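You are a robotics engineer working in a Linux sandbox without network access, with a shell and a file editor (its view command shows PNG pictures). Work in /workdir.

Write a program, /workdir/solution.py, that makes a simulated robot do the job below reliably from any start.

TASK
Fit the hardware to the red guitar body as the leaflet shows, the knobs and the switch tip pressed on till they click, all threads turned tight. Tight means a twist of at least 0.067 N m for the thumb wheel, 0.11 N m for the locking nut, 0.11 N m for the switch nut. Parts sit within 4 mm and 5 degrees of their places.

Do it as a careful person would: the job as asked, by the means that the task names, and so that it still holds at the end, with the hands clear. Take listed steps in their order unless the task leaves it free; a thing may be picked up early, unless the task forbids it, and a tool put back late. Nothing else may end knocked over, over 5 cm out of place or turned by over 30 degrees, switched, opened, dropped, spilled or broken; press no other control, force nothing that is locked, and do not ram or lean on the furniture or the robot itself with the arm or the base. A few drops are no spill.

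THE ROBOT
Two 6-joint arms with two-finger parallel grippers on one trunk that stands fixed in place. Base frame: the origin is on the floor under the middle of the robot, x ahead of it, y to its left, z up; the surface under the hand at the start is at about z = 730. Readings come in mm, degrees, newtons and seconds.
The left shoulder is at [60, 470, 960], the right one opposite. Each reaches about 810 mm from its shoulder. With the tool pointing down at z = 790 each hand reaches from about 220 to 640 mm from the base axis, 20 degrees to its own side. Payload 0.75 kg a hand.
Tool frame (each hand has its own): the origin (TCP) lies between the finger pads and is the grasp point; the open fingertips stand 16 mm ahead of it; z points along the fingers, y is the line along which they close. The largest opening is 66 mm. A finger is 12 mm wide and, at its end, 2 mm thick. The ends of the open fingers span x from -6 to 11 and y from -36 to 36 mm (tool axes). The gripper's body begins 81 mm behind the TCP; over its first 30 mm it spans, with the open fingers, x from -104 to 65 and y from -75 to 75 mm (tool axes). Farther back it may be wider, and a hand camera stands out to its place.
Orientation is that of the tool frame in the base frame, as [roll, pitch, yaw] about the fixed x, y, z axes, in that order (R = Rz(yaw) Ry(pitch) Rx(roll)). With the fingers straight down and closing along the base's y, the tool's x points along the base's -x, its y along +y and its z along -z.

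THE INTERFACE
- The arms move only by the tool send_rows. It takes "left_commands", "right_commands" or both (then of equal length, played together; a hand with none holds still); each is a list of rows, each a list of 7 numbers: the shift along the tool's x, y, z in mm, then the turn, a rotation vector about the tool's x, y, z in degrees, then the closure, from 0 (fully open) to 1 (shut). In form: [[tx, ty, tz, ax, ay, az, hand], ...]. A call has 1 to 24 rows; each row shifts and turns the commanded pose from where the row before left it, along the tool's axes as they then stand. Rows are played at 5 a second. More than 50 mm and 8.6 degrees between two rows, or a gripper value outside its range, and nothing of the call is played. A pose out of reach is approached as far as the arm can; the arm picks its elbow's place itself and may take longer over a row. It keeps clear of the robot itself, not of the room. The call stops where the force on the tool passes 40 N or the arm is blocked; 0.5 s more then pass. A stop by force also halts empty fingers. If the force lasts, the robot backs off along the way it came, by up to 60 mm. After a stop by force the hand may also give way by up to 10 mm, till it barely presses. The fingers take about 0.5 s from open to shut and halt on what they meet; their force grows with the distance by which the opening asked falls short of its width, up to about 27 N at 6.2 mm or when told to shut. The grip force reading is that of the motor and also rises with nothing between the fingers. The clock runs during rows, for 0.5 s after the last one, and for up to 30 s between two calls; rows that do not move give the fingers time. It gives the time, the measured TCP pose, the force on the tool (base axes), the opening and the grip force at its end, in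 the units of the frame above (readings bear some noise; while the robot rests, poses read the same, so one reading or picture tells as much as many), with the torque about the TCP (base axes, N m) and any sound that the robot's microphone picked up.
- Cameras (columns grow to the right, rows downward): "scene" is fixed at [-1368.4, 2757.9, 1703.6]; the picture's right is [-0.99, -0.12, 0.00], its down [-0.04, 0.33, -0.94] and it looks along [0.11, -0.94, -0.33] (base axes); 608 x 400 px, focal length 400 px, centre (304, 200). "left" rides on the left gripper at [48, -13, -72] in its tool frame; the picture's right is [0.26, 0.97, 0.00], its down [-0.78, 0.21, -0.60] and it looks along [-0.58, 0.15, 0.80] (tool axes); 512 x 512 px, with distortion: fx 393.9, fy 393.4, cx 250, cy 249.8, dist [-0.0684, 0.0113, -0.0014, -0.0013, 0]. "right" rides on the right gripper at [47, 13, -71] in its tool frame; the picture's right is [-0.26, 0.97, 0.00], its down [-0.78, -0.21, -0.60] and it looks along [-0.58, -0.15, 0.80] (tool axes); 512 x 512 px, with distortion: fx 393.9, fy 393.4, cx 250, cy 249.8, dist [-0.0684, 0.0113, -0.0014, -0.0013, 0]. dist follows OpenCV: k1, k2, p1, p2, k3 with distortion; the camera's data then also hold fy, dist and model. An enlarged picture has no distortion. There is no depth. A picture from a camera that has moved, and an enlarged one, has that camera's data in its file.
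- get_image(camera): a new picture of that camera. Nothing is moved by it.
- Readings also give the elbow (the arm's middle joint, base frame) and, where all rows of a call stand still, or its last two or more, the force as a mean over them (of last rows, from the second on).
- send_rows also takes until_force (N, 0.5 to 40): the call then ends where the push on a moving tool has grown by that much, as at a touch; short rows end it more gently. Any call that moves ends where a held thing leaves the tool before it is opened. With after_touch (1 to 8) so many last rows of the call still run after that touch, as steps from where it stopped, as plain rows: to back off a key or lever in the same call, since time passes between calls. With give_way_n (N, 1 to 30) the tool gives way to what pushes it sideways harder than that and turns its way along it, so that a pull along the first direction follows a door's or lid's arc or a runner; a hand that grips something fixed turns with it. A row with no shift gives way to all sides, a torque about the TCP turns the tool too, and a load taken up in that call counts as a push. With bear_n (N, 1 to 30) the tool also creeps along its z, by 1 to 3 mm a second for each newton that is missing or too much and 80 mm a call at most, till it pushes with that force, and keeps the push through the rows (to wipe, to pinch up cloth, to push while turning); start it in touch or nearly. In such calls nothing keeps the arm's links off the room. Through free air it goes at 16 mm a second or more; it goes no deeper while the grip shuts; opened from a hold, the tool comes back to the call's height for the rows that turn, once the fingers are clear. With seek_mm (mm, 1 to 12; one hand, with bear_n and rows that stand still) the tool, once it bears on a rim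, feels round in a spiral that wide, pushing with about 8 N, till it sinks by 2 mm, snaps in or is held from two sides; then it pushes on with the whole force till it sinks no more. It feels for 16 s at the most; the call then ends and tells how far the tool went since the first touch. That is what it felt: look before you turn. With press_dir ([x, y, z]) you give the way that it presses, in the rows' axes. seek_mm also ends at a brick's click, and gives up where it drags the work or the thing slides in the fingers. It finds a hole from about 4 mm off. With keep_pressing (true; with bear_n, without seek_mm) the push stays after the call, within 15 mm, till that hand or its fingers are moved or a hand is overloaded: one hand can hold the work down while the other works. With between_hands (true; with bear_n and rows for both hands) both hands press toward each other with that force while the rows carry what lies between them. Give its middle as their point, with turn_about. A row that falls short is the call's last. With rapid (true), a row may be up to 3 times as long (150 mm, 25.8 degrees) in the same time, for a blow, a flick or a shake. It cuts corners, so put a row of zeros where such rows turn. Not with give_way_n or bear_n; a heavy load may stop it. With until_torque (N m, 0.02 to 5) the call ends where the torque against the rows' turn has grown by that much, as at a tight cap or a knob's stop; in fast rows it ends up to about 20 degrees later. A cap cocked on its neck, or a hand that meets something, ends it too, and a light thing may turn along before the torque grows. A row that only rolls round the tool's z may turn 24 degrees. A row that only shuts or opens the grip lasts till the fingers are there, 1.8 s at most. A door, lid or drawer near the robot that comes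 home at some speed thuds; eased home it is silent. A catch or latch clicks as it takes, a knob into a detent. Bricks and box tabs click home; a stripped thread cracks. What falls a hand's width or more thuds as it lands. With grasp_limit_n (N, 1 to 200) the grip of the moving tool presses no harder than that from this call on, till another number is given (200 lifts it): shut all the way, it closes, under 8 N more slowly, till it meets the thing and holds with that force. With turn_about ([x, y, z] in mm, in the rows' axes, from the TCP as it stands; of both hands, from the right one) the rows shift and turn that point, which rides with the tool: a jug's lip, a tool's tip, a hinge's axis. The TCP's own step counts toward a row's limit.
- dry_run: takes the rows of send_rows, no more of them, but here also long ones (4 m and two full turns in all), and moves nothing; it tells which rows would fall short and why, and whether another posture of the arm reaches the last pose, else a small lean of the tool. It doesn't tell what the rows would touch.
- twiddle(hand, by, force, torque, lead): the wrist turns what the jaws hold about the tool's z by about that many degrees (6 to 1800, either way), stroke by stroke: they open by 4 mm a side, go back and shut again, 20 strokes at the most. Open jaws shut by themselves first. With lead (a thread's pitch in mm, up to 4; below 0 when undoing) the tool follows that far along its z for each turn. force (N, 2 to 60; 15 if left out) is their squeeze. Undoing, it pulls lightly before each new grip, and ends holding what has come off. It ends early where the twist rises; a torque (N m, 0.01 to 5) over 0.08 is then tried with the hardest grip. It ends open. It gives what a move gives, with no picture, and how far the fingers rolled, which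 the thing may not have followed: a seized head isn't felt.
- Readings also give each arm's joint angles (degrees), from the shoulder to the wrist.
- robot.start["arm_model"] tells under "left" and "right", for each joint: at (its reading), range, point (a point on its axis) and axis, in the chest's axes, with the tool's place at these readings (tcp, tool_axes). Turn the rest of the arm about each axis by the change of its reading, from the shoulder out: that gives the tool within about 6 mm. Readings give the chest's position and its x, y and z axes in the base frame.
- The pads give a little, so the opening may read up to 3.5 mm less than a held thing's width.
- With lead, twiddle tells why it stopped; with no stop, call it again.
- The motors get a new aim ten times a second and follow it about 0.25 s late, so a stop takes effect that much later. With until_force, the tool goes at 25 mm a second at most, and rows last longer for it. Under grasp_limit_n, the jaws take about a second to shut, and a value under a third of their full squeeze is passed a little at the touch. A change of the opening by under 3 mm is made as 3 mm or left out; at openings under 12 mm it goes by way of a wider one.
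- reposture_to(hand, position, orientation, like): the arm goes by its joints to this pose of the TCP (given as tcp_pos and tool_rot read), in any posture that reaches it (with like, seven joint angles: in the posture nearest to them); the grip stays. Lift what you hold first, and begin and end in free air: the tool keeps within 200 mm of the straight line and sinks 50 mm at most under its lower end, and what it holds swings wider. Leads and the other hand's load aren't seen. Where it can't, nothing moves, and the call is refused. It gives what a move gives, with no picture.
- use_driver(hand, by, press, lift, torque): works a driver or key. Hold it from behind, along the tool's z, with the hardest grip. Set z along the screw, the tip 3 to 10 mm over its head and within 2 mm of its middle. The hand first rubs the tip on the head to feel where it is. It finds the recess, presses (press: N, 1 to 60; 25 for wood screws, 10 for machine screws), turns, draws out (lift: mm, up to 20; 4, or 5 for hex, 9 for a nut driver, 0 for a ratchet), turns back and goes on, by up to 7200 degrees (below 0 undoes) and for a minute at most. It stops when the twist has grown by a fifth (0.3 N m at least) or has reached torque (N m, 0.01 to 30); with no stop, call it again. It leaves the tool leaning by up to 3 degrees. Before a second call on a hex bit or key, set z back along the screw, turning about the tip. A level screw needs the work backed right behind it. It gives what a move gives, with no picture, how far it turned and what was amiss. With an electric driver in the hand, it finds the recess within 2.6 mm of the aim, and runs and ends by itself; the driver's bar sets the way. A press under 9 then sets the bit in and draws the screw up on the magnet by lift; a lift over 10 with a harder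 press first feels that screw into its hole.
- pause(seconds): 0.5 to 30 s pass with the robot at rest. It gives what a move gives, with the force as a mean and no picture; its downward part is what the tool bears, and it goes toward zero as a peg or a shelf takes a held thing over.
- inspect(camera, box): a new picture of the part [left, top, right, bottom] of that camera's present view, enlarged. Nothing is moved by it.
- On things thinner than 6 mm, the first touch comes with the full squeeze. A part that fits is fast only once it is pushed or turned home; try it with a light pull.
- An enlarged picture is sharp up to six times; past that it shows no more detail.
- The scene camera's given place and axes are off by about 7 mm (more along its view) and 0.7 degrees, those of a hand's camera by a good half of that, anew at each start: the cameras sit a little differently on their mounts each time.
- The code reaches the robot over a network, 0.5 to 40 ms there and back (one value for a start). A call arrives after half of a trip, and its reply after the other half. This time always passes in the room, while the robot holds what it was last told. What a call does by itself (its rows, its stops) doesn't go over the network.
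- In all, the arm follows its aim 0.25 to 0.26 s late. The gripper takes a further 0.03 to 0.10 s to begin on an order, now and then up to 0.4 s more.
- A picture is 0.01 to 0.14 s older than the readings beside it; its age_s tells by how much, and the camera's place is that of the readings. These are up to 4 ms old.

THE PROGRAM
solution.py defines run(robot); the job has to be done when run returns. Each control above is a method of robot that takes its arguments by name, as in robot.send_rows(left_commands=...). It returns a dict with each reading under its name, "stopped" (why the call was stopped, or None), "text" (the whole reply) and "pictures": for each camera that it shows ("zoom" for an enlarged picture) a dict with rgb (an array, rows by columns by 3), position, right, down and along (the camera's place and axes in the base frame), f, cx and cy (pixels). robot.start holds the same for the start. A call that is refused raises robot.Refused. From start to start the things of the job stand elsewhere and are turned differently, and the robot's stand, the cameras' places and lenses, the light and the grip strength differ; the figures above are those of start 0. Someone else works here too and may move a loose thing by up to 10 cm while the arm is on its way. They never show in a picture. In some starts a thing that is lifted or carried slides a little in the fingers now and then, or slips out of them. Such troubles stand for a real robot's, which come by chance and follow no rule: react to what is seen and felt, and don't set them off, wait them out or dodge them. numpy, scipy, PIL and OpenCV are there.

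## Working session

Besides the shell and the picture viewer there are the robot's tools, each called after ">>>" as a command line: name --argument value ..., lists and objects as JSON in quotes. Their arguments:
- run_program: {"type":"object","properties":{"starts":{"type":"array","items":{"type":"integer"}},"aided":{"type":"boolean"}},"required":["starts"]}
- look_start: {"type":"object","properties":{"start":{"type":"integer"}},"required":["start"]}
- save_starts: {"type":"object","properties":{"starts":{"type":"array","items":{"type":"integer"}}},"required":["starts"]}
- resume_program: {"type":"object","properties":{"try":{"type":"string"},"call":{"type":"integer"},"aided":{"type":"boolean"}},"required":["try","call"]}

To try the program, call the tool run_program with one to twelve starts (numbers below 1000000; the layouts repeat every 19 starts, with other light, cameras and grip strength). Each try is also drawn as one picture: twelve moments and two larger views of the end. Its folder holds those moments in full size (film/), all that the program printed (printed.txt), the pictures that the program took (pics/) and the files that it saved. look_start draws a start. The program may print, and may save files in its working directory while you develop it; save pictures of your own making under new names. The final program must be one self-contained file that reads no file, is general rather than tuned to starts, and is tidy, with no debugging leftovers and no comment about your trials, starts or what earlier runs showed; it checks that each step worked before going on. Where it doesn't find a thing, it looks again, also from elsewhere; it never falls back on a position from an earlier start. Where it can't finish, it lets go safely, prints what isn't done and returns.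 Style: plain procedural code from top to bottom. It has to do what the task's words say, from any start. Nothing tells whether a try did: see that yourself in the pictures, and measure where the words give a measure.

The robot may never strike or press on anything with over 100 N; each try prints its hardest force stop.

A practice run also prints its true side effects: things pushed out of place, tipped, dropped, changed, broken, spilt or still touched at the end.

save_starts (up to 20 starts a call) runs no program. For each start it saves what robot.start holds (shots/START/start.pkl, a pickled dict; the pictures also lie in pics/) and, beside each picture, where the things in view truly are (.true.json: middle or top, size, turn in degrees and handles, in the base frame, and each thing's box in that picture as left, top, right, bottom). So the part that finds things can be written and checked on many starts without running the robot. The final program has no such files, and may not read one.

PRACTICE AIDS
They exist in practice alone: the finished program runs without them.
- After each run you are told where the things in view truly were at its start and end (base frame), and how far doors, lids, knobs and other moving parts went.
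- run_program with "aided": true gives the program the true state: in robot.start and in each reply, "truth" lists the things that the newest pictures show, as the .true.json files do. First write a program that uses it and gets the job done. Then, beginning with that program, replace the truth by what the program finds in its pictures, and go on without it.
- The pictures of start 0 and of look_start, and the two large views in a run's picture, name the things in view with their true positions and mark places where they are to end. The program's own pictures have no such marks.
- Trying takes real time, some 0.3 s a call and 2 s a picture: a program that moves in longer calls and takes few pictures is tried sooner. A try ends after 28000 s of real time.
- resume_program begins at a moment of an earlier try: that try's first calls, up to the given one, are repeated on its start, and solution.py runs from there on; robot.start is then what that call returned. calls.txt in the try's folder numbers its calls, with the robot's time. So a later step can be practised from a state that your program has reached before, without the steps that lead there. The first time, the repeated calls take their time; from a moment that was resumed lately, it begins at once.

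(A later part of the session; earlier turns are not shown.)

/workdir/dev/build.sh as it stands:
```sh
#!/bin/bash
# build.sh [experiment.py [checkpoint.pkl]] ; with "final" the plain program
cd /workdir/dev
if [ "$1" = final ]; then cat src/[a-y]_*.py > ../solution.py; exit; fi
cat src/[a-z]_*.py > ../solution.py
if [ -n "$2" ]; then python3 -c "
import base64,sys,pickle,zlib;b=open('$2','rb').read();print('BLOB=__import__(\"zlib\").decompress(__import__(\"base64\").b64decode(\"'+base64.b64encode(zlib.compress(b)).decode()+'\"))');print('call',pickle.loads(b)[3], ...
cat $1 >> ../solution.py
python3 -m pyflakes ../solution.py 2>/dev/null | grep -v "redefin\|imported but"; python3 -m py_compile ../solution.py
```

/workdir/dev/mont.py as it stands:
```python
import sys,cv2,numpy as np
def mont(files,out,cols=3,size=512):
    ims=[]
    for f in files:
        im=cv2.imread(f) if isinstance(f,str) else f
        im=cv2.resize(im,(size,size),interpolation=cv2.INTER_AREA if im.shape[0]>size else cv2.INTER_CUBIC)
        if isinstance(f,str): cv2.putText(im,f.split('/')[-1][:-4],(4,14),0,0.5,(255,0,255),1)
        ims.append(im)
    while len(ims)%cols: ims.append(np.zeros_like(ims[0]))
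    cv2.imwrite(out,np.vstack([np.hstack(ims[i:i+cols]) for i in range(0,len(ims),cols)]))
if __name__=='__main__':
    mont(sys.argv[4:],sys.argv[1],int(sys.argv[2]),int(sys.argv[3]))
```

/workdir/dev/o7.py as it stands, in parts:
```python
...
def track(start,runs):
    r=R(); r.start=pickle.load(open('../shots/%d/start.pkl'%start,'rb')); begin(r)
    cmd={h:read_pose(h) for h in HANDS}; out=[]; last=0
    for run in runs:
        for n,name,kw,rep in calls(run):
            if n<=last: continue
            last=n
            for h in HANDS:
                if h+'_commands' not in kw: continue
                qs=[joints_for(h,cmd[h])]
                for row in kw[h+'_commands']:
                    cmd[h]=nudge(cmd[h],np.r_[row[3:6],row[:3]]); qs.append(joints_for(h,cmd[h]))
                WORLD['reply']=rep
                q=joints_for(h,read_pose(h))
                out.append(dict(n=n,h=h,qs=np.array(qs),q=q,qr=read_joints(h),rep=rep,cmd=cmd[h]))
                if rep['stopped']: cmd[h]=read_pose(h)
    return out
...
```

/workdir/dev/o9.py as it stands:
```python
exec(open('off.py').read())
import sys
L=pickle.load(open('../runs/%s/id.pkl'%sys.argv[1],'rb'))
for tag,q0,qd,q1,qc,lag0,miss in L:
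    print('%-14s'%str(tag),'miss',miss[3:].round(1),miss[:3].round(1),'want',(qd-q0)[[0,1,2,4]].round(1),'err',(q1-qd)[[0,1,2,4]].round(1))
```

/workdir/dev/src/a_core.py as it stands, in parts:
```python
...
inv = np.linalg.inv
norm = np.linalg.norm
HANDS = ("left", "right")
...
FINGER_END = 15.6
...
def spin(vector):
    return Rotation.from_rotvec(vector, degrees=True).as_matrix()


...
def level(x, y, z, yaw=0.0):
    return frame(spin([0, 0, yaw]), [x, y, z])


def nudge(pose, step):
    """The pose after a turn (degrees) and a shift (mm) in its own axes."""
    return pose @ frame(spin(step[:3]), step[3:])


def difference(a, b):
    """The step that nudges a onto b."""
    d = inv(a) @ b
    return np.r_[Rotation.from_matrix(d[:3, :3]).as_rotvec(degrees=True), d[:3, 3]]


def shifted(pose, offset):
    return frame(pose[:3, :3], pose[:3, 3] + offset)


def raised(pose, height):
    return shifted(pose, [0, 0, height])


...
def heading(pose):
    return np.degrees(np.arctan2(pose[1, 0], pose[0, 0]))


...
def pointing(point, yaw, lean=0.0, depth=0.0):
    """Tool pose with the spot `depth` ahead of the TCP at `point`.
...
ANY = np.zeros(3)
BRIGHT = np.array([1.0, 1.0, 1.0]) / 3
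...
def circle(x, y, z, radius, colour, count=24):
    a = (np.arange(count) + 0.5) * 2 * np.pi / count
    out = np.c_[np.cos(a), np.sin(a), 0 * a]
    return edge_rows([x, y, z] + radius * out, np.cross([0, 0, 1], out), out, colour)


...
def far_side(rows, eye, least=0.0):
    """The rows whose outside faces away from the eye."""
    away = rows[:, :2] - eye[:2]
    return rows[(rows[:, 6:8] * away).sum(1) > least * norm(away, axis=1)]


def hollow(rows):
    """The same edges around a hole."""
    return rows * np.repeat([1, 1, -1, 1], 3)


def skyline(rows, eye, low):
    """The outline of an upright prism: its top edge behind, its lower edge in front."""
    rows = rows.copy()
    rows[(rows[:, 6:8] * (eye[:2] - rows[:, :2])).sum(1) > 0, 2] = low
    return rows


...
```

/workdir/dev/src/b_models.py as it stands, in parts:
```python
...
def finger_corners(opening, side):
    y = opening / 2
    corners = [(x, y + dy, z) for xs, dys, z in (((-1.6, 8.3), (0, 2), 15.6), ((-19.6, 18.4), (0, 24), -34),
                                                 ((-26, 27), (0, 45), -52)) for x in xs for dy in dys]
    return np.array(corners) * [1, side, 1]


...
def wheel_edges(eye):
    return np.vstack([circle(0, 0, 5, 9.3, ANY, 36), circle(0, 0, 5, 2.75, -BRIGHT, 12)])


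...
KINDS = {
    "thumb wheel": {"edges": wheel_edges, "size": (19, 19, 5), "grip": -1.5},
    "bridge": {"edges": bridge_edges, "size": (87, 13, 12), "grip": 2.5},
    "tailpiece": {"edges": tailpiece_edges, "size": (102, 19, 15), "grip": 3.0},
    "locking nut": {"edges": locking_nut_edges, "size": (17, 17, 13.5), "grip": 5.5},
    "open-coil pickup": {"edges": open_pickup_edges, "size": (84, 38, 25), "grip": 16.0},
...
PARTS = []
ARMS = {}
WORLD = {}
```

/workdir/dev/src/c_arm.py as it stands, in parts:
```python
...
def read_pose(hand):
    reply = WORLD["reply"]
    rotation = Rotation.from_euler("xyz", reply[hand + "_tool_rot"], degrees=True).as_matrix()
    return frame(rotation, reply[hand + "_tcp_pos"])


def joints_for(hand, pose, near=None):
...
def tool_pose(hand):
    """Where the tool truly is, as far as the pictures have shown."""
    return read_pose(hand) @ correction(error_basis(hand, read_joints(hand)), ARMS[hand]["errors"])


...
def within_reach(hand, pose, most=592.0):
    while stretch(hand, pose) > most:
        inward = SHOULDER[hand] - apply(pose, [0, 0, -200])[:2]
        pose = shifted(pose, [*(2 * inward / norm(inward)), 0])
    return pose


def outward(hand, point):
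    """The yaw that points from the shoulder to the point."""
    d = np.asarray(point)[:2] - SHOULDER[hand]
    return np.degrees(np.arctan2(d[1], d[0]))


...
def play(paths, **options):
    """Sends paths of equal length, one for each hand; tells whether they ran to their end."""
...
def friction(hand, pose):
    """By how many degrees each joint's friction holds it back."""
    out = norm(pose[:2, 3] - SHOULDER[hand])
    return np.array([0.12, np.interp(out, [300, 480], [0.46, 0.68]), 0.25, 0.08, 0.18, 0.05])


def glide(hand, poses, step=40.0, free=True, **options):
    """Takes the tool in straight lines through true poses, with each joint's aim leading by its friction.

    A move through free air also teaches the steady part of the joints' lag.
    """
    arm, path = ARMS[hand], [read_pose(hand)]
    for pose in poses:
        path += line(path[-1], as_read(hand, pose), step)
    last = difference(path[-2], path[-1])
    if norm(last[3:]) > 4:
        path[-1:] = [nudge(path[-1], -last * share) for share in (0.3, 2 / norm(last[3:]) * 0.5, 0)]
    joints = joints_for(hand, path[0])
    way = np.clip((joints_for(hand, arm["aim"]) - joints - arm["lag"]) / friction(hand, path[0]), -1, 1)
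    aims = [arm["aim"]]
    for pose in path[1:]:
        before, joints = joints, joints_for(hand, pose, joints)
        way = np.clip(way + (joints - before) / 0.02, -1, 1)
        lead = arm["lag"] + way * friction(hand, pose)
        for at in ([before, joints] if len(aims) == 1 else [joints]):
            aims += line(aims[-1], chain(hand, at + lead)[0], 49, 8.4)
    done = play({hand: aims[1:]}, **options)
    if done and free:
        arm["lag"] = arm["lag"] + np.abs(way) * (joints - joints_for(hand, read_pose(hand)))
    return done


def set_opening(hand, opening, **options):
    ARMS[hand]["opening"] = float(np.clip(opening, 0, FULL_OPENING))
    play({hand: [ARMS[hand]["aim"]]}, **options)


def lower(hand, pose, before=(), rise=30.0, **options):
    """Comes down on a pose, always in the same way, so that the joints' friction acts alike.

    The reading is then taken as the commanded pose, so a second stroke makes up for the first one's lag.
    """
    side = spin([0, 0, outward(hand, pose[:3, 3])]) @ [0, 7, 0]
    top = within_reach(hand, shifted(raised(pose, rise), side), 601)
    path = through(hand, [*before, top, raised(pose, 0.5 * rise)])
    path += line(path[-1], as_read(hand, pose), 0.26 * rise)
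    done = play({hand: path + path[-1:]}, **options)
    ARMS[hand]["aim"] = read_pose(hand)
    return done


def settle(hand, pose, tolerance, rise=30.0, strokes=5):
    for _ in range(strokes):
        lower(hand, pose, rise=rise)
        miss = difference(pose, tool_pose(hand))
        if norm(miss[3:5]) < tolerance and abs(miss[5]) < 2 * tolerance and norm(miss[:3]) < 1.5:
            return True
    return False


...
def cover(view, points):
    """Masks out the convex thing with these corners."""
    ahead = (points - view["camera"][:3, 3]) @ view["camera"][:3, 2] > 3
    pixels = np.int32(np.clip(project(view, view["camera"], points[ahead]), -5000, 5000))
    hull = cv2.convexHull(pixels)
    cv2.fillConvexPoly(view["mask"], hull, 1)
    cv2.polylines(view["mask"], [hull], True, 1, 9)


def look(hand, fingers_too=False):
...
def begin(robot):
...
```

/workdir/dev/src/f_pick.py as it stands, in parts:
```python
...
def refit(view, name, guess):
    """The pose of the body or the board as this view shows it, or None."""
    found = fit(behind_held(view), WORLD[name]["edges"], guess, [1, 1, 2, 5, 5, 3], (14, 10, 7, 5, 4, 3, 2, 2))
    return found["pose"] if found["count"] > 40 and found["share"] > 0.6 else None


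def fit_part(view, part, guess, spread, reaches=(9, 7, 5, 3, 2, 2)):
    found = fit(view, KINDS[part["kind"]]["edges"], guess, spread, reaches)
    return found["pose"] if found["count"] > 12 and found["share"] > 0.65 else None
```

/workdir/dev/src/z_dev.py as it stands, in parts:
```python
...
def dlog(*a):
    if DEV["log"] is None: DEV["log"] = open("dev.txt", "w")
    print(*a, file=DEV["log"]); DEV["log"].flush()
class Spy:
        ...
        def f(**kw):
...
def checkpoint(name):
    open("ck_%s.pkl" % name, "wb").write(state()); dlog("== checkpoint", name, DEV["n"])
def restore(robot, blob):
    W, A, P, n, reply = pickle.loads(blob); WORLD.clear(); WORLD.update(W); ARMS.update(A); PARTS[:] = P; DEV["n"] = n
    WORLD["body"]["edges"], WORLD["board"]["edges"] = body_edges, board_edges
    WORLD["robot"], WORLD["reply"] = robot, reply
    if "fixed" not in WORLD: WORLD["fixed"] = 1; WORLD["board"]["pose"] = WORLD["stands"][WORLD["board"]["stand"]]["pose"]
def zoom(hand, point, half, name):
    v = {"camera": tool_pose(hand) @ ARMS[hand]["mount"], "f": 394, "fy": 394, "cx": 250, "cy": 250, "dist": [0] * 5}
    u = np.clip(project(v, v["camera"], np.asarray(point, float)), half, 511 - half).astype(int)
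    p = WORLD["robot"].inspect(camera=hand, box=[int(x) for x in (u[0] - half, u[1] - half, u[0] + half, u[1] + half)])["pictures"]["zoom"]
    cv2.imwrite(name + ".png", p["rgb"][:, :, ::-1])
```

```bash
cd /workdir/dev; python3 - <<'E'
s=open('src/c_arm.py').read()
s=s.replace("[0.46, 0.68]), 0.25,","[0.55, 0.78]), 0.35,")
s=s.replace("done = play({hand: aims[1:]}, **options)","done = play({hand: aims[1:] + aims[-1:]}, **options)")
s=s.replace("cv2.polylines(view[\"mask\"], [hull], True, 1, 9)","cv2.polylines(view[\"mask\"], [hull], True, 1, 6)")
open('src/c_arm.py','w').write(s)
s=open('src/b_models.py').read()
s=s.replace("((-19.6, 18.4), (0, 24), -34)","((-19.6, 18.4), (4.8, 24), -34)").replace("((-26, 27), (0, 45), -52)","((-26, 27), (6.5, 45), -52)")
s=s.replace("return np.vstack([circle(0, 0, 5, 9.3, ANY, 36), circle(0, 0, 5, 2.75, -BRIGHT, 12)])","""rim = circle(0, 0, 5, 9.3, ANY, 36)
    return np.vstack([skyline(rim, eye, 0), far_side(hollow(rim), eye, 0.3), circle(0, 0, 5, 2.75, ANY, 12)])""")
open('src/b_models.py','w').write(s)
s=open('src/z_dev.py').read()
s=s.replace('''    if "fixed" not in WORLD: WORLD["fixed"] = 1;''','''    for h in HANDS:
        if "lag" not in ARMS[h]: ARMS[h]["lag"] = np.zeros(6)
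    if "fixed" not in WORLD: WORLD["fixed"] = 1;''')
open('src/z_dev.py','w').write(s)
E
cat > x7.py <<'E'
def show(tag, T): dlog("      ", tag, T[:3, 3], T[:3, 2] * 57.3)
def run(robot):
    restore(Spy(robot), BLOB)
    h = "right"; part = PARTS[0]; K = KINDS[part["kind"]]; arm = ARMS[h]
    B = WORLD["board"]["pose"]; P = B @ level(*part["slot"])
    yaw = outward(h, P[:3, 3])
    def grasp(P): return pointing(P[:3, 3] + [0, 0, K["grip"]], yaw, 0, FINGER_END) @ level(-0.5, 0, 0)
    arm["opening"] = 40
    glide(h, [raised(grasp(P), 130), raised(grasp(P), 40)])
    for ups in ((24, 14), (8, 3.5, 0), None):
        v = look(h); B = refit(v, "board", B)
        P = fit_part(v, part, B @ level(*part["slot"]), [.3, .3, .3, 3, 3, .3]); show("in tool", inv(v["tool"]) @ P)
        for up in ups or (): glide(h, [raised(grasp(P), up)], 5); dlog("       miss", difference(raised(grasp(P), up), tool_pose(h)))
    set_opening(h, 0)
    v = look(h); B = refit(v, "board", B)
    P = fit_part(v, part, B @ level(*part["slot"]), [.3, .3, .3, 3, 3, .3]); show("in tool", inv(v["tool"]) @ P)
    part["in_tool"] = inv(v["tool"]) @ P; part["taken"] = True; arm["holds"] = part
    T = tool_pose(h); glide(h, [raised(T, 7)], 2.5);  dlog("       miss", difference(raised(T, 7), tool_pose(h))); glide(h, [raised(T, 40)], 12)
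    v = look(h); refit(v, "board", B); P = fit_part(v, part, v["tool"] @ part["in_tool"], [2, 2, 1, 3, 3, 1]); show("in tool", inv(v["tool"]) @ P)
    checkpoint("held")
    G = WORLD["body"]["pose"]
    def over(G, z):
        T = G @ level(*part["spot"], z); T = T @ level(0, 0, 0, outward(h, T[:3, 3]) - heading(T @ inv(part["in_tool"]) @ level(0, 0, 0, 180)))
        return T @ inv(part["in_tool"])
    glide(h, [raised(T, 110), over(G, 80), over(G, 55)])
    for zs in ((42, 34), (28, 24), None):
        v = look(h); G = refit(v, "body", G)
        P = fit_part(v, part, v["tool"] @ part["in_tool"], [2, 2, 1, 3, 3, 1]); show("in tool", inv(v["tool"]) @ P)
        show("on body", inv(G) @ v["tool"] @ part["in_tool"])
        for z in zs or (): glide(h, [over(G, z)], 5); dlog("       miss", difference(over(G, z), tool_pose(h)))
    WORLD["G"] = G
    zoom(h, P[:3, 3], 100, "z2")
    checkpoint("over")
E
./build.sh x7.py ../runs/021_start6/ck_station.pkl
```

```text
call 75
```

>>> resume_program --try "021_start6" --call 75

```text
start 6: the program crashed; ended at 149 s after 22 calls; force stops 0; side effects: gb wheel0 is still touched; picture: runs/026_start6/film.png
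truly, at the start (base frame, mm): open-coil pickup middle [498.0, 245.0, 742.0], turned -79.0 degrees; pickup ring middle [635.0, -379.0, 749.0], turned -84.0 degrees; covered pickup middle [496.0, 328.0, 742.0], turned -98.0 degrees; pickup ring middle [645.0, -479.0, 749.0], turned -84.0 degrees; guitar bridge middle [676.0, 243.0, 736.0], turned -70.0 degrees; tailpiece middle [690.0, 343.0, 737.0], turned -123.0 degrees; switch washer middle [544.0, -369.0, 748.0], turned -84.0 degrees; thumb wheel middle [483.0, -361.0, 749.0], turned -84.0 degrees; locking nut middle [494.0, -472.0, 746.0], turned -84.0 degrees; thumb wheel middle [488.0, -416.0, 749.0], turned -84.0 degrees; locking nut middle [500.0, -528.0, 746.0], turned -84.0 degrees; volume knob middle [423.0, -367.0, 747.0], turned -84.0 degrees; volume knob middle [434.0, -478.0, 747.0], turned -84.0 degrees; tone knob middle [429.0, -422.0, 747.0], turned -84.0 degrees; tone knob middle [440.0, -534.0, 747.0], turned -84.0 degrees; switch nut middle [551.0, -438.0, 751.0], turned -84.0 degrees
truly, at the end (base frame, mm): open-coil pickup middle [498.0, 245.0, 742.0], turned -79.0 degrees; covered pickup middle [496.0, 328.0, 742.0], turned -98.0 degrees; guitar bridge middle [676.0, 243.0, 736.0], turned -70.0 degrees; tailpiece middle [690.0, 343.0, 737.0], turned -123.0 degrees; thumb wheel middle [379.0, -27.0, 805.0], turned -51.0 degrees; guitar body middle [345.0, -68.0, 769.0], turned -82.0 degrees; valve middle [453.0, 475.0, 779.0], turned -90.0 degrees; valve holder middle [453.0, 475.0, 739.0], turned -90.0 degrees; scrap tray middle [583.0, 460.0, 746.0], turned -90.0 degrees; burnt valve middle [486.0, 644.0, 833.0], turned -90.0 degrees; valve cage middle [486.0, 690.0, 855.0], turned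 -90.0 degrees; leaflet middle [827.0, -30.0, 863.0], turned -90.0 degrees
Traceback (most recent call last):
ValueError: not enough values to unpack (expected 2, got 0)

During handling of the above exception, another exception occurred:

Traceback (most recent call last):
  File "solution.py", line 993, in run
    show("on body", inv(G) @ v["tool"] @ part["in_tool"])
                    ~~~^^^
numpy.linalg.LinAlgError: 0-dimensional array given. Array must be at least two-dimensional
```

```bash
cd /workdir; R=runs/026_start6; cat $R/dev.txt | cut -c1-220; python3 dev/mont.py pics/m1.png 3 512 $(ls $R/f*.jpg | tail -n 8 | sed -n '1p;2p;3p;7p;8p') $R/z2.png
```

```text
#76 126s   r [480.7, -362.1, 793.3] F[1.3, -0.8, 2.8] Mz-0.01 o39.9/0.0  
    f0077_1 board 410 0.96 [-0.16 -0.11 -0.04  0.38 -0.06  0.07] [ 554.83 -437.21  738.94] 5.7
    f0077_2 wheel 61 0.97 [-0.01 -0.   -0.   -0.04  0.04  0.07] [ 486.7  -359.55  746.68] 5.7
       in tool [-3.6   0.71 45.74] [  1.03   0.56 -57.29]
#78 128s   r [481.1, -358.2, 783.6] F[-1.8, -0.6, 3.7] Mz0.0 o39.9/0.0  
       miss [-0.26  0.54 -0.55  1.91  2.53  2.  ]
#79 129s   r [482.6, -358.9, 776.0] F[-1.5, -1.3, 3.4] Mz-0.05 o39.9/0.1  
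       miss [-0.22  0.25 -0.2   0.65  1.3  -0.4 ]
    f0080_3 board 374 0.95 [ 0.1   0.09  0.02 -0.32 -0.14 -0.24] [ 554.52 -437.38  738.71] 5.8
    f0080_4 wheel 60 1.00 [-0.   -0.03 -0.   -0.03  0.04  0.07] [ 486.38 -359.76  746.69] 5.8
       in tool [ 0.09 -1.53 28.48] [  0.19   0.32 -57.3 ]
#81 131s   r [485.2, -359.5, 770.4] F[1.3, 0.7, 2.8] Mz-0.07 o39.9/0.1  
       miss [-0.06 -0.34  0.04 -2.07  0.   -0.81]
#82 132s   r [483.3, -359.7, 764.9] F[1.7, 0.2, 2.3] Mz-0.04 o39.9/0.2  
       miss [-0.07  0.07  0.26 -0.18  0.28  0.22]
#83 133s   r [481.8, -358.9, 761.3] F[1.8, 0.6, 3.1] Mz0.04 o39.9/0.0  
       miss [-0.34  0.23 -0.33  1.02  1.41  0.29]
    f0084_5 board 319 0.92 [-0.04 -0.06  0.07  0.48  0.17  0.14] [ 554.99 -437.16  738.84] 5.8
    f0084_6 wheel 60 0.97 [ 0.01 -0.03 -0.   -0.03  0.04  0.12] [ 486.74 -359.61  746.76] 5.8
       in tool [-0.96 -1.44 13.73] [  0.23   0.49 -57.3 ]
#85 135s   r [481.4, -359.8, 760.1] F[-1.1, -0.2, 3.0] Mz-0.03 o17.2/25.9  
    f0086_7 board 226 0.86 [ 0.52  0.42 -0.3  -0.37  0.5  -0.29] [ 554.56 -436.7   738.55] 5.5
    f0086_8 wheel 47 0.96 [ 0.03  0.03  0.    0.17  0.1  -0.07] [ 486.98 -358.79  747.47] 5.5
       in tool [-2.08  0.1  11.77] [ -0.05  -0.33 -57.3 ]
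#87 136s   r [482.3, -359.8, 767.4] F[5.2, 1.8, -4.4] Mz-0.03 o17.2/25.7  
       miss [-0.04 -0.01 -0.04 -0.88 -0.13 -0.32]
#88 138s   r [480.3, -360.5, 798.4] F[2.8, 0.1, -5.1] Mz0.07 o17.2/25.2  
    f0089_9 board 245 0.94 [-0.41 -0.43  0.28  0.24 -0.22  0.32] [ 554.83 -436.9   738.87] 5.8
    f0089_10 wheel 47 0.94 [ 0.64 -0.14  0.    0.2   0.02 -0.29] [ 485.89 -358.87  785.5 ] 5.7
       in tool [-2.28  0.08 12.06] [  0.2   -0.93 -57.29]
== checkpoint held 89
#90 142s   r [378.0, -32.5, 846.4] F[1.0, 1.5, 2.5] Mz-0.01 o17.2/25.7  
    f0091_11 body 66 0.92 [ 0.14 -0.1   0.    0.24 -0.73  0.44] [346.03 -30.52 777.95] 7.9
    f0091_12 wheel 47 1.00 [ 0.66 -0.89  0.    0.19  0.04 -0.21] [381.74 -28.22 833.46] 44.3
       in tool [-2.27  0.11 11.98] [  0.94  -0.83 -57.29]
       on body [36.48 -2.53 55.13] [-0.13  0.68 57.3 ]
#92 144s   r [377.5, -31.8, 829.6] F[-3.5, -4.1, 1.3] Mz0.02 o17.2/25.9  
       miss [-0.14  1.01 -0.09  2.02 -0.31  3.57]
#93 146s   r [380.3, -28.0, 826.7] F[0.7, 0.7, 2.6] Mz0.0 o17.2/25.9  
       miss [-0.16 -0.39  0.01 -2.67 -0.54 -1.53]
    f0094_13 body 51 1.00 [-0.48 -0.26 -0.23  0.28 -0.14 -0.99] [346.35 -30.61 776.96] 7.7
    f0094_14 wheel 47 1.00 [ 0.7  -0.89 -0.    0.17  0.06 -0.19] [384.22 -23.58 813.97] 44.7
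       in tool [-2.26  0.12 11.97] [  0.94  -0.87 -57.29]
       on body [39.14  1.62 36.38] [ 0.11 -0.87 57.29]
#95 148s   r [376.9, -29.8, 817.4] F[1.1, 0.9, 2.5] Mz-0.04 o17.2/26.1  
       miss [-0.3   0.07 -0.08  1.08  1.34  0.95]
#96 149s   r [379.7, -29.6, 815.3] F[-4.5, -8.2, 1.7] Mz-0.02 o17.2/25.8  
       miss [ 0.29  0.19 -0.22 -0.62 -0.79 -0.76]
    f0097_15 body 39 1.00 [ 0.23  0.14  0.14 -0.43  0.18  0.51] [345.88 -30.49 777.47] 7.8
    f0097_16 wheel 47 1.00 [ 0.82 -1.01 -0.    0.26  0.05 -0.29] [383.65 -25.46 802.23] 44.9
       in tool [-2.35  0.1  12.07] [  1.09  -0.97 -57.28][ WARN:0@0.018] global loadsave.cpp:275 findDecoder imread_('runs/026_start6/z2.png'): can't open/read file: check file path/integrity
Traceback (most recent call last):
  File "/workdir/dev/mont.py", line 12, in <module>
    mont(sys.argv[4:],sys.argv[1],int(sys.argv[2]),int(sys.argv[3]))
    ~~~~^^^^^^^^^^^^^^^^^^^^^^^^^^^^^^^^^^^^^^^^^^^^^^^^^^^^^^^^^^^^
  File "/workdir/dev/mont.py", line 6, in mont
    im=cv2.resize(im,(size,size),interpolation=cv2.INTER_AREA if im.shape[0]>size else cv2.INTER_CUBIC)
                                                                 ^^^^^^^^
AttributeError: 'NoneType' object has no attribute 'shape'
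```

View /workdir/pics/m1.png

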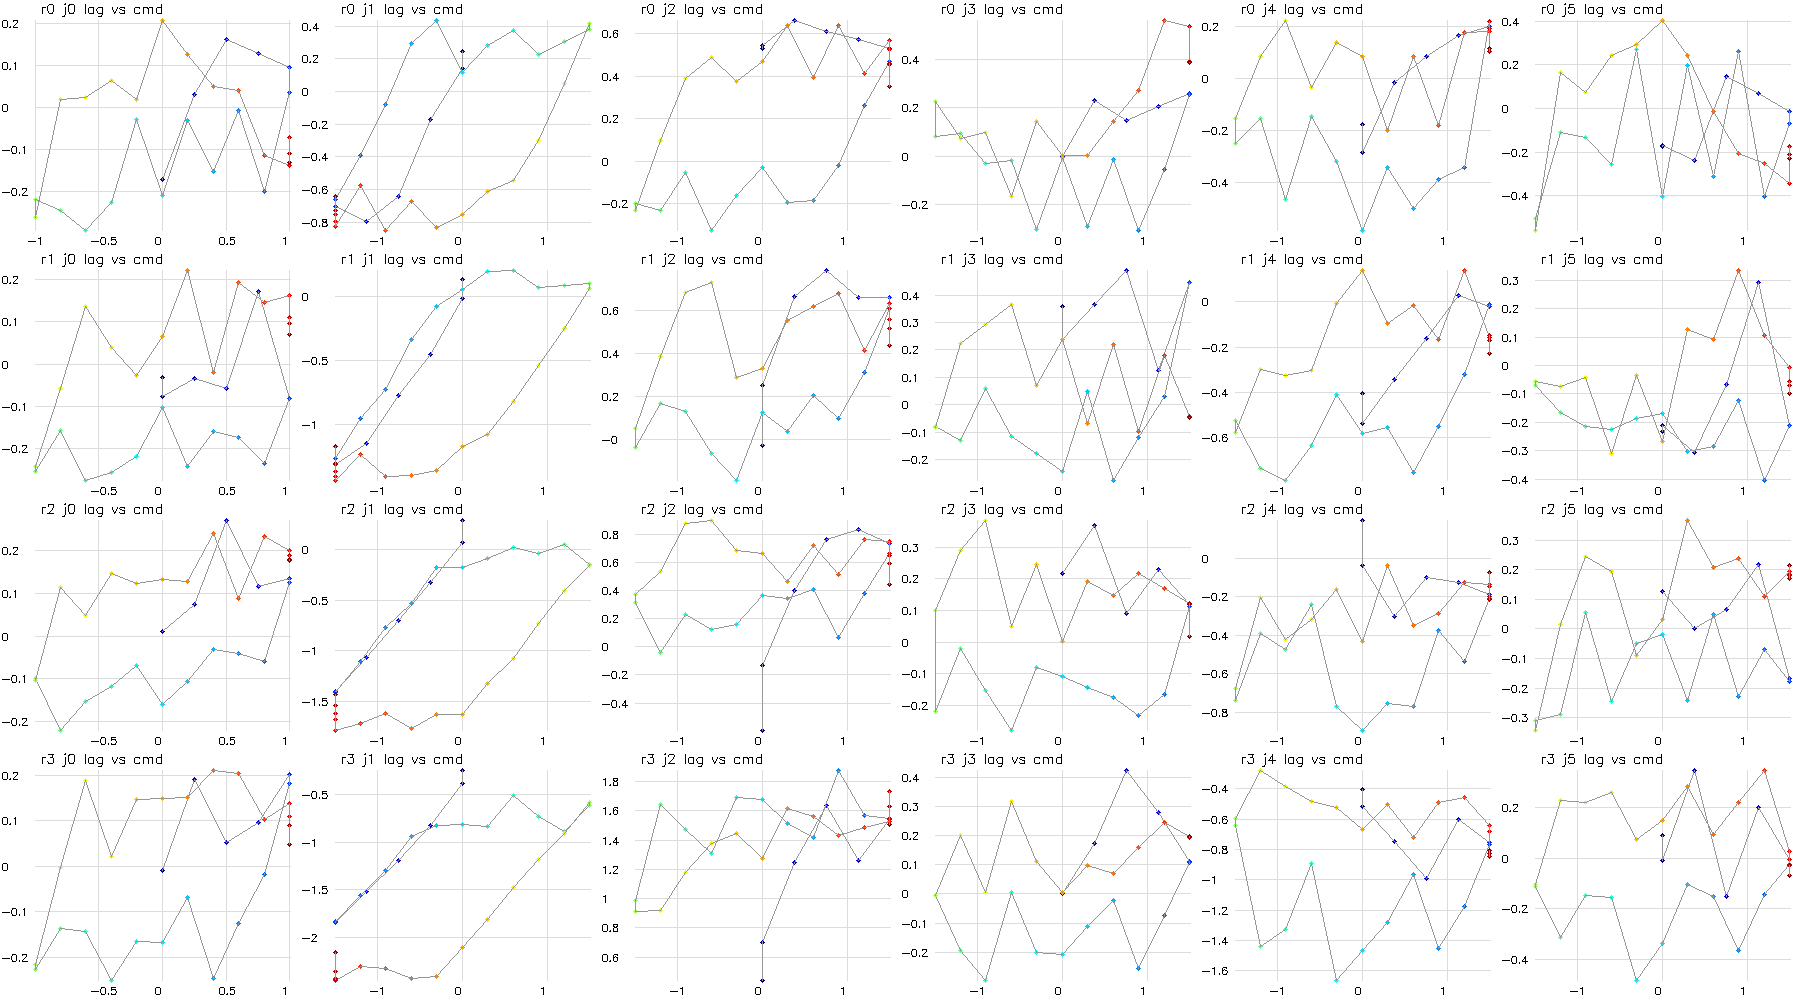

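```bash
cd /workdir/dev; python3 - <<'E'
import re
s=open('src/c_arm.py').read()
s=s.replace('''    last = difference(path[-2], path[-1])
    if norm(last[3:]) > 4:
        path[-1:] = [nudge(path[-1], -last * share) for share in (0.3, 2 / norm(last[3:]) * 0.5, 0)]
''','')
s=s.replace('''        arm["lag"] = arm["lag"] + np.abs(way) * (joints - joints_for(hand, read_pose(hand)))
''','''        gain = np.interp(norm((path[-1] - read_pose(hand))[:3, 3]), [0.8, 2], [0.6, 1])
        arm["lag"] = arm["lag"] + gain * (joints - joints_for(hand, read_pose(hand)))
''')
a=s.index('def lower('); b=s.index('def settle(')
s=s[:a]+'''def lower(hand, pose, before=(), rise=24.0, **options):
    """Comes down on a pose, always in the same way, so that the joints' friction acts alike."""
    side = spin([0, 0, outward(hand, pose[:3, 3])]) @ [0, 4, 0]
    top = within_reach(hand, shifted(raised(pose, rise), side), 601)
    return glide(hand, [*before, top, *(raised(pose, share * rise) for share in (0.65, 0.35, 0.15, 0.04, 0))], **options)


'''+s[b:]
s=s.replace("def settle(hand, pose, tolerance, rise=30.0, strokes=5):","def settle(hand, pose, tolerance, rise=24.0, strokes=5):")
open('src/c_arm.py','w').write(s)
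E
cat > x8.py <<'E'
def run(robot):
    begin(Spy(robot)); h = "right"; arm = ARMS[h]; log = []; rng = np.random.default_rng(1)
    def go(tag, P, f=lower, **k):
        q0 = joints_for(h, read_pose(h)); lag0 = arm["lag"].copy()
        f(h, P if f is lower else [P], **k); q1 = joints_for(h, read_pose(h))
        log.append((tag, q0, joints_for(h, P), q1, joints_for(h, arm["aim"]), lag0, difference(P, tool_pose(h))))
        time.sleep(rng.random())
    for r, lean in ((300, 0), (380, 0), (440, 0), (500, 0), (545, 0), (580, 0), (640, 20)):
        P = pointing([60 + r, -470, 810], 0, lean)
        go((r, "far"), raised(P, 30)); go((r, "+8"), raised(P, 8))
        for k in range(6): go((r, "s%d" % k), P)
        go((r, "-3"), raised(P, -3)); go((r, "-6"), raised(P, -6)); go((r, "cont"), raised(P, -11), glide, step=2); go((r, "up"), raised(P, -3), glide, step=2.5)
    pickle.dump(log, open("id.pkl", "wb"))
E
./build.sh x8.py
```

```text
(no output)
```

>>> run_program --starts '[6]' --aided true

```text
start 6: the program ran to its end; ended at 221 s after 84 calls; force stops 0; side effects: none; picture: runs/027_start6/film.png
truly, at the start (base frame, mm): open-coil pickup middle [498.0, 245.0, 742.0], turned -79.0 degrees; pickup ring middle [635.0, -379.0, 749.0], turned -84.0 degrees; covered pickup middle [496.0, 328.0, 742.0], turned -98.0 degrees; pickup ring middle [645.0, -479.0, 749.0], turned -84.0 degrees; guitar bridge middle [676.0, 243.0, 736.0], turned -70.0 degrees; tailpiece middle [690.0, 343.0, 737.0], turned -123.0 degrees; switch washer middle [544.0, -369.0, 748.0], turned -84.0 degrees; thumb wheel middle [483.0, -361.0, 749.0], turned -84.0 degrees; locking nut middle [494.0, -472.0, 746.0], turned -84.0 degrees; thumb wheel middle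 [488.0, -416.0, 749.0], turned -84.0 degrees; locking nut middle [500.0, -528.0, 746.0], turned -84.0 degrees; volume knob middle [423.0, -367.0, 747.0], turned -84.0 degrees; volume knob middle [434.0, -478.0, 747.0], turned -84.0 degrees; tone knob middle [429.0, -422.0, 747.0], turned -84.0 degrees; tone knob middle [440.0, -534.0, 747.0], turned -84.0 degrees; switch nut middle [551.0, -438.0, 751.0], turned -84.0 degrees
truly, at the end (base frame, mm): open-coil pickup middle [498.0, 245.0, 742.0], turned -79.0 degrees; covered pickup middle [496.0, 328.0, 742.0], turned -98.0 degrees; pickup ring middle [645.0, -479.0, 749.0], turned -84.0 degrees; guitar bridge middle [676.0, 243.0, 736.0], turned -70.0 degrees; tailpiece middle [690.0, 343.0, 737.0], turned -123.0 degrees; parts board middle [551.0, -438.0, 740.0], turned -84.0 degrees; guitar body middle [557.0, -30.0, 770.0], turned -90.0 degrees
```

```bash
cd /workdir/dev; python3 o9.py 027_start6 | sed 's/want.*err/err/'
```

```text
(300, 'far')   miss [-0.6  1.3  0.4] [0.1 0.1 0.1] err [ 0.3  0.2 -0.2  0.1]
(300, '+8')    miss [ 0.  -0.8 -0.3] [-0.2 -0.2 -0.1] err [-0.3 -0.1  0.1 -0.2]
(300, 's0')    miss [ 0.4 -0.3 -0.2] [-0.  -0.1 -0.1] err [-0.1 -0.1  0.2 -0.1]
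(300, 's1')    miss [ 0.  -0.2 -0.3] [ 0.1  0.3 -0. ] err [ 0.   0.1 -0.2  0.4]
(300, 's2')    miss [-0.1  0.1  1. ] [-0.   0.1  0.1] err [ 0.   0.2 -0.1 -0.1]
(300, 's3')    miss [ 0.3 -0.6  0. ] [-0.   0.  -0.1] err [-0.1 -0.   0.1 -0. ]
(300, 's4')    miss [-1.1  0.8 -0.2] [-0.  -0.1 -0. ] err [ 0.2  0.1 -0.2  0. ]
(300, 's5')    miss [-0.2  0.1 -0.4] [ 0.  -0.1  0.3] err [ 0.  -0.1  0.  -0. ]
(300, '-3')    miss [ 0.1 -0.3  0.4] [ 0.   0.2 -0.2] err [-0.1  0.1 -0.1  0.2]
(300, '-6')    miss [ 0.3 -0.1  0.6] [-0.2  0.  -0.2] err [-0.2  0.1  0.1 -0.1]
(300, 'cont')  miss [ 0.  -0.2 -0.1] [-0.1 -0.1 -0.1] err [-0.1 -0.1  0.1 -0.1]
(300, 'up')    miss [0.6 0.7 0.5] [ 0.   0.2 -0. ] err [ 0.1  0.1 -0.   0.1]
(380, 'far')   miss [ 0.6 -0.9  0.1] [ 0.1 -0.  -0. ] err [-0.1 -0.1  0.1 -0.1]
(380, '+8')    miss [ 0.6 -0.8  0.8] [-0.   0.1  0.1] err [-0.1  0.1  0.1 -0.1]
(380, 's0')    miss [-0.6  0.2 -0.3] [0.1 0.2 0.3] err [ 0.1  0.1 -0.3  0.4]
(380, 's1')    miss [-0.4 -0.4  0.2] [-0.  -0.2 -0.1] err [-0.1 -0.   0.1 -0.3]
(380, 's2')    miss [-0.1  0.7 -0.1] [ 0.2 -0.2 -0.1] err [ 0.2 -0.1  0.1 -0.2]
(380, 's3')    miss [ 0.1 -0.4  0. ] [-0.1  0.2  0. ] err [-0.1  0.1 -0.1  0.3]
(380, 's4')    miss [-0.3  0.1  1. ] [0.1 0.1 0.1] err [ 0.1  0.2 -0.1  0. ]
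(380, 's5')    miss [ 0.2  0.4 -0.4] [-0.2 -0.1  0.1] err [-0.  -0.1  0.1 -0.1]
(380, '-3')    miss [ 0.2 -0.5  0.2] [0.  0.  0.2] err [-0.1 -0.   0.1 -0.1]
(380, '-6')    miss [0.1 0.4 0.5] [ 0.1  0.1 -0. ] err [ 0.1  0.1 -0.   0. ]
(380, 'cont')  miss [-0.4  0.3 -0.1] [ 0.1 -0.  -0. ] err [ 0.1  0.  -0.1  0.1]
(380, 'up')    miss [-0.5 -0.6  0.3] [-0.1 -0.1 -0.2] err [-0.1  0.1 -0.  -0.1]
(440, 'far')   miss [1.5 0.4 0.4] [ 0.   0.2 -0. ] err [ 0.1 -0.1  0.2  0. ]
(440, '+8')    miss [-0.7  0.1  0.2] [0.1 0.2 0.1] err [ 0.1  0.2 -0.4  0.3]
(440, 's0')    miss [-0.1 -0.1  0.5] [-0.1 -0.   0.1] err [-0.1  0.1 -0.  -0.1]
(440, 's1')    miss [-0.8  0.1  0.4] [ 0.2 -0.2 -0.2] err [ 0.1  0.1 -0.  -0.2]
(440, 's2')    miss [ 0.5 -0.5  0.1] [-0.3  0.  -0.1] err [-0.2 -0.1  0.1 -0.1]
(440, 's3')    miss [0.6 0.  0. ] [0.  0.  0.1] err [-0.  -0.1  0.2 -0.1]
(440, 's4')    miss [-0.6  0.2  0. ] [0.2 0.  0.2] err [ 0.1  0.1 -0.2  0.1]
(440, 's5')    miss [1.8 0.  1.1] [-0.1  0.5  0.2] err [-0.   0.1  0.   0.3]
(440, '-3')    miss [-1.9 -0.3 -0.2] [ 0.2 -0.7 -0.2] err [ 0.1 -0.1  0.1 -0.7]
(440, '-6')    miss [ 0.9 -0.3  0.3] [-0.1  0.3 -0.2] err [-0.1  0.1 -0.   0.3]
(440, 'cont')  miss [ 0.4 -0.2 -0.1] [-0.2  0.3 -0.2] err [-0.1  0.1 -0.2  0.4]
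(440, 'up')    miss [1.2 0.3 1.2] [0.1 0.4 0.2] err [ 0.1  0.2 -0.   0.3]
(500, 'far')   miss [-1.  -0.3 -0.6] [-0.  -0.4 -0.1] err [-0.  -0.1  0.1 -0.4]
(500, '+8')    miss [-1.2 -0.2  0.1] [-0.1 -0.2 -0. ] err [-0.1  0.1 -0.2 -0.1]
(500, 's0')    miss [-0.1  0.7 -0.6] [0.1 0.1 0.1] err [ 0.1  0.  -0.2  0.3]
(500, 's1')    miss [ 0.  -0.7  0.4] [-0.1 -0.1  0.1] err [-0.1 -0.   0.1 -0.2]
(500, 's2')    miss [0.  0.9 0.2] [ 0.2  0.2 -0. ] err [ 0.2  0.1 -0.2  0.3]
(500, 's3')    miss [ 0.2  0.1 -0.1] [-0.1  0.  -0. ] err [-0.  -0.   0.1 -0. ]
(500, 's4')    miss [ 0.1 -0.8 -0.4] [-0.  -0.1 -0.3] err [-0.1 -0.1  0.1 -0.1]
(500, 's5')    miss [0.6 0.1 0. ] [0.  0.  0.1] err [ 0.  -0.1  0.2 -0.1]
(500, '-3')    miss [-0.4 -0.7  0.6] [-0.   0.1  0.2] err [-0.1  0.2 -0.2  0.1]
(500, '-6')    miss [-0.9 -0.4  0.5] [ 0.1 -0.1 -0.2] err [-0.   0.1 -0.2 -0.1]
(500, 'cont')  miss [ 0.6  0.3 -1. ] [-0.1 -0.1 -0. ] err [-0.  -0.3  0.3 -0.1]
(500, 'up')    miss [0.8 0.3 2.8] [-0.1  0.6  0. ] err [-0.   0.5 -0.4  0.4]
(545, 'far')   miss [-1.6  0.5 -1.8] [ 0.1 -0.5  0.1] err [ 0.1 -0.2 -0.1 -0.3]
(545, '+8')    miss [ 0.4 -0.4 -0.2] [-0.1 -0.2  0.1] err [-0.1 -0.3  0.5 -0.4]
(545, 's0')    miss [-0.1  0.2 -0.1] [ 0.1  0.3 -0.2] err [ 0.1  0.3 -0.5  0.6]
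(545, 's1')    miss [ 0.2 -0.1 -0.7] [-0.1 -0.1 -0. ] err [-0.  -0.2  0.2 -0.1]
(545, 's2')    miss [ 0.6 -1.2  0.9] [0.1 0.3 0.1] err [-0.1  0.2 -0.2  0.3]
(545, 's3')    miss [ 0.1  1.4 -1.2] [-0.1 -0.4  0.2] err [ 0.1 -0.4  0.6 -0.6]
(545, 's4')    miss [ 0.1 -0.5  1.5] [ 0.1  0.1 -0.1] err [-0.   0.2 -0.  -0. ]
(545, 's5')    miss [-0.1 -0.1 -0.9] [-0.   0.  -0.1] err [-0.  -0.1 -0.1  0.1]
(545, '-3')    miss [0.6 0.6 0.9] [-0.1  0.3 -0.1] err [ 0.   0.2 -0.2  0.3]
(545, '-6')    miss [-1.2 -0.8 -0.3] [ 0.  -0.1  0.1] err [-0.1  0.2 -0.4  0.1]
(545, 'cont')  miss [ 0.5 -0.1  0.3] [ 0.1  0.1 -0. ] err [ 0.  -0.   0.1  0. ]
(545, 'up')    miss [1.1 0.2 3.8] [ 0.   0.4 -0. ] err [ 0.   0.4  0.  -0. ]
(580, 'far')   miss [-0.9  0.5 -4.3] [-0.1 -0.6  0.1] err [ 0.  -0.6  0.4 -0.4]
(580, '+8')    miss [ 0.1 -0.5 -0.1] [ 0.  -0.  -0.4] err [-0.  -0.   0.1 -0. ]
(580, 's0')    miss [-0.8 -0.6  0.9] [ 0.1  0.3 -0.1] err [-0.   0.7 -1.2  0.8]
(580, 's1')    miss [0.5 1.4 0.6] [0.  0.1 0. ] err [ 0.1 -0.   0.1 -0. ]
(580, 's2')    miss [ 0.  -1.1 -0.7] [-0.1 -0.3  0.1] err [-0.1 -0.4  0.7 -0.6]
(580, 's3')    miss [-0.4 -0.1  1.3] [0.1 0.1 0.1] err [ 0.   0.4 -0.4  0.2]
(580, 's4')    miss [ 0.3  0.8 -0.6] [ 0.  -0.1  0.1] err [ 0.1 -0.3  0.4 -0.2]
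(580, 's5')    miss [ 0.9 -0.4  1.1] [-0.1  0.4  0.2] err [-0.1  0.2 -0.3  0.4]
(580, '-3')    miss [-1.2 -0.9 -1.9] [ 0.2 -0.4 -0.1] err [-0.  -0.2  0.  -0.2]
(580, '-6')    miss [0.7 1.2 1.2] [-0.1  0.2  0. ] err [0.1 0.1 0.1 0.1]
(580, 'cont')  miss [1.9 0.  2.2] [-0.1  0.7  0. ] err [-0.   0.4 -0.3  0.6]
(580, 'up')    miss [-3.6 -0.8 -3. ] [ 0.1 -1.  -0.1] err [-0.  -0.2 -0.2 -0.6]
(640, 'far')   miss [2.9 0.6 0.6] [-0.1  0.5 -0.1] err [ 0.  -0.2  0.6  0.1]
(640, '+8')    miss [-1.6 -0.5 -1.4] [-0.  -0.3 -0.1] err [-0.1 -0.1 -0.1 -0.1]
(640, 's0')    miss [ 0.8 -0.7  1.4] [0.  0.1 0.1] err [-0.1  0.1  0.  -0.1]
(640, 's1')    miss [-1.   0.6 -0.5] [0.2 0.  0.1] err [ 0.1  0.2 -0.5  0.3]
(640, 's2')    miss [2.  1.  0.9] [-0.1  0.2  0.1] err [ 0.1 -0.2  0.6 -0.2]
(640, 's3')    miss [-1.6  0.  -1.2] [ 0.1 -0.1 -0.1] err [ 0.   0.1 -0.5  0.3]
(640, 's4')    miss [-0.5 -0.1 -0.6] [-0.  -0.1  0. ] err [-0.  -0.1 -0.  -0. ]
(640, 's5')    miss [-0.1  0.1  0.6] [ 0.  -0.   0.1] err [ 0.   0.1 -0.2  0. ]
(640, '-3')    miss [ 1.1 -1.3  0.9] [-0.3  0.  -0.3] err [-0.2 -0.1  0.4 -0.3]
(640, '-6')    miss [ 0.3  0.4 -0.1] [0.1 0.1 0.4] err [ 0.1 -0.  -0.   0.1]
(640, 'cont')  miss [-0.2  0.5  0.2] [ 0.1 -0.1  0. ] err [ 0.1  0.   0.  -0.1]
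(640, 'up')    miss [3.2 0.3 4.1] [0.  0.4 0. ] err [ 0.   0.3  0.3 -0.2]
```

```bash
cd /workdir; sed -i 's/\[0.8, 2\], \[0.6, 1\])/[1.2, 3], [0.3, 1])/' dev/src/c_arm.py; R=runs/026_start6; python3 dev/mont.py pics/m1.png 3 512 $(ls $R/f*.jpg | tail -n 8 | sed -n '1p;2p;3p;5p;7p;8p')
```

```text
(no output)
```

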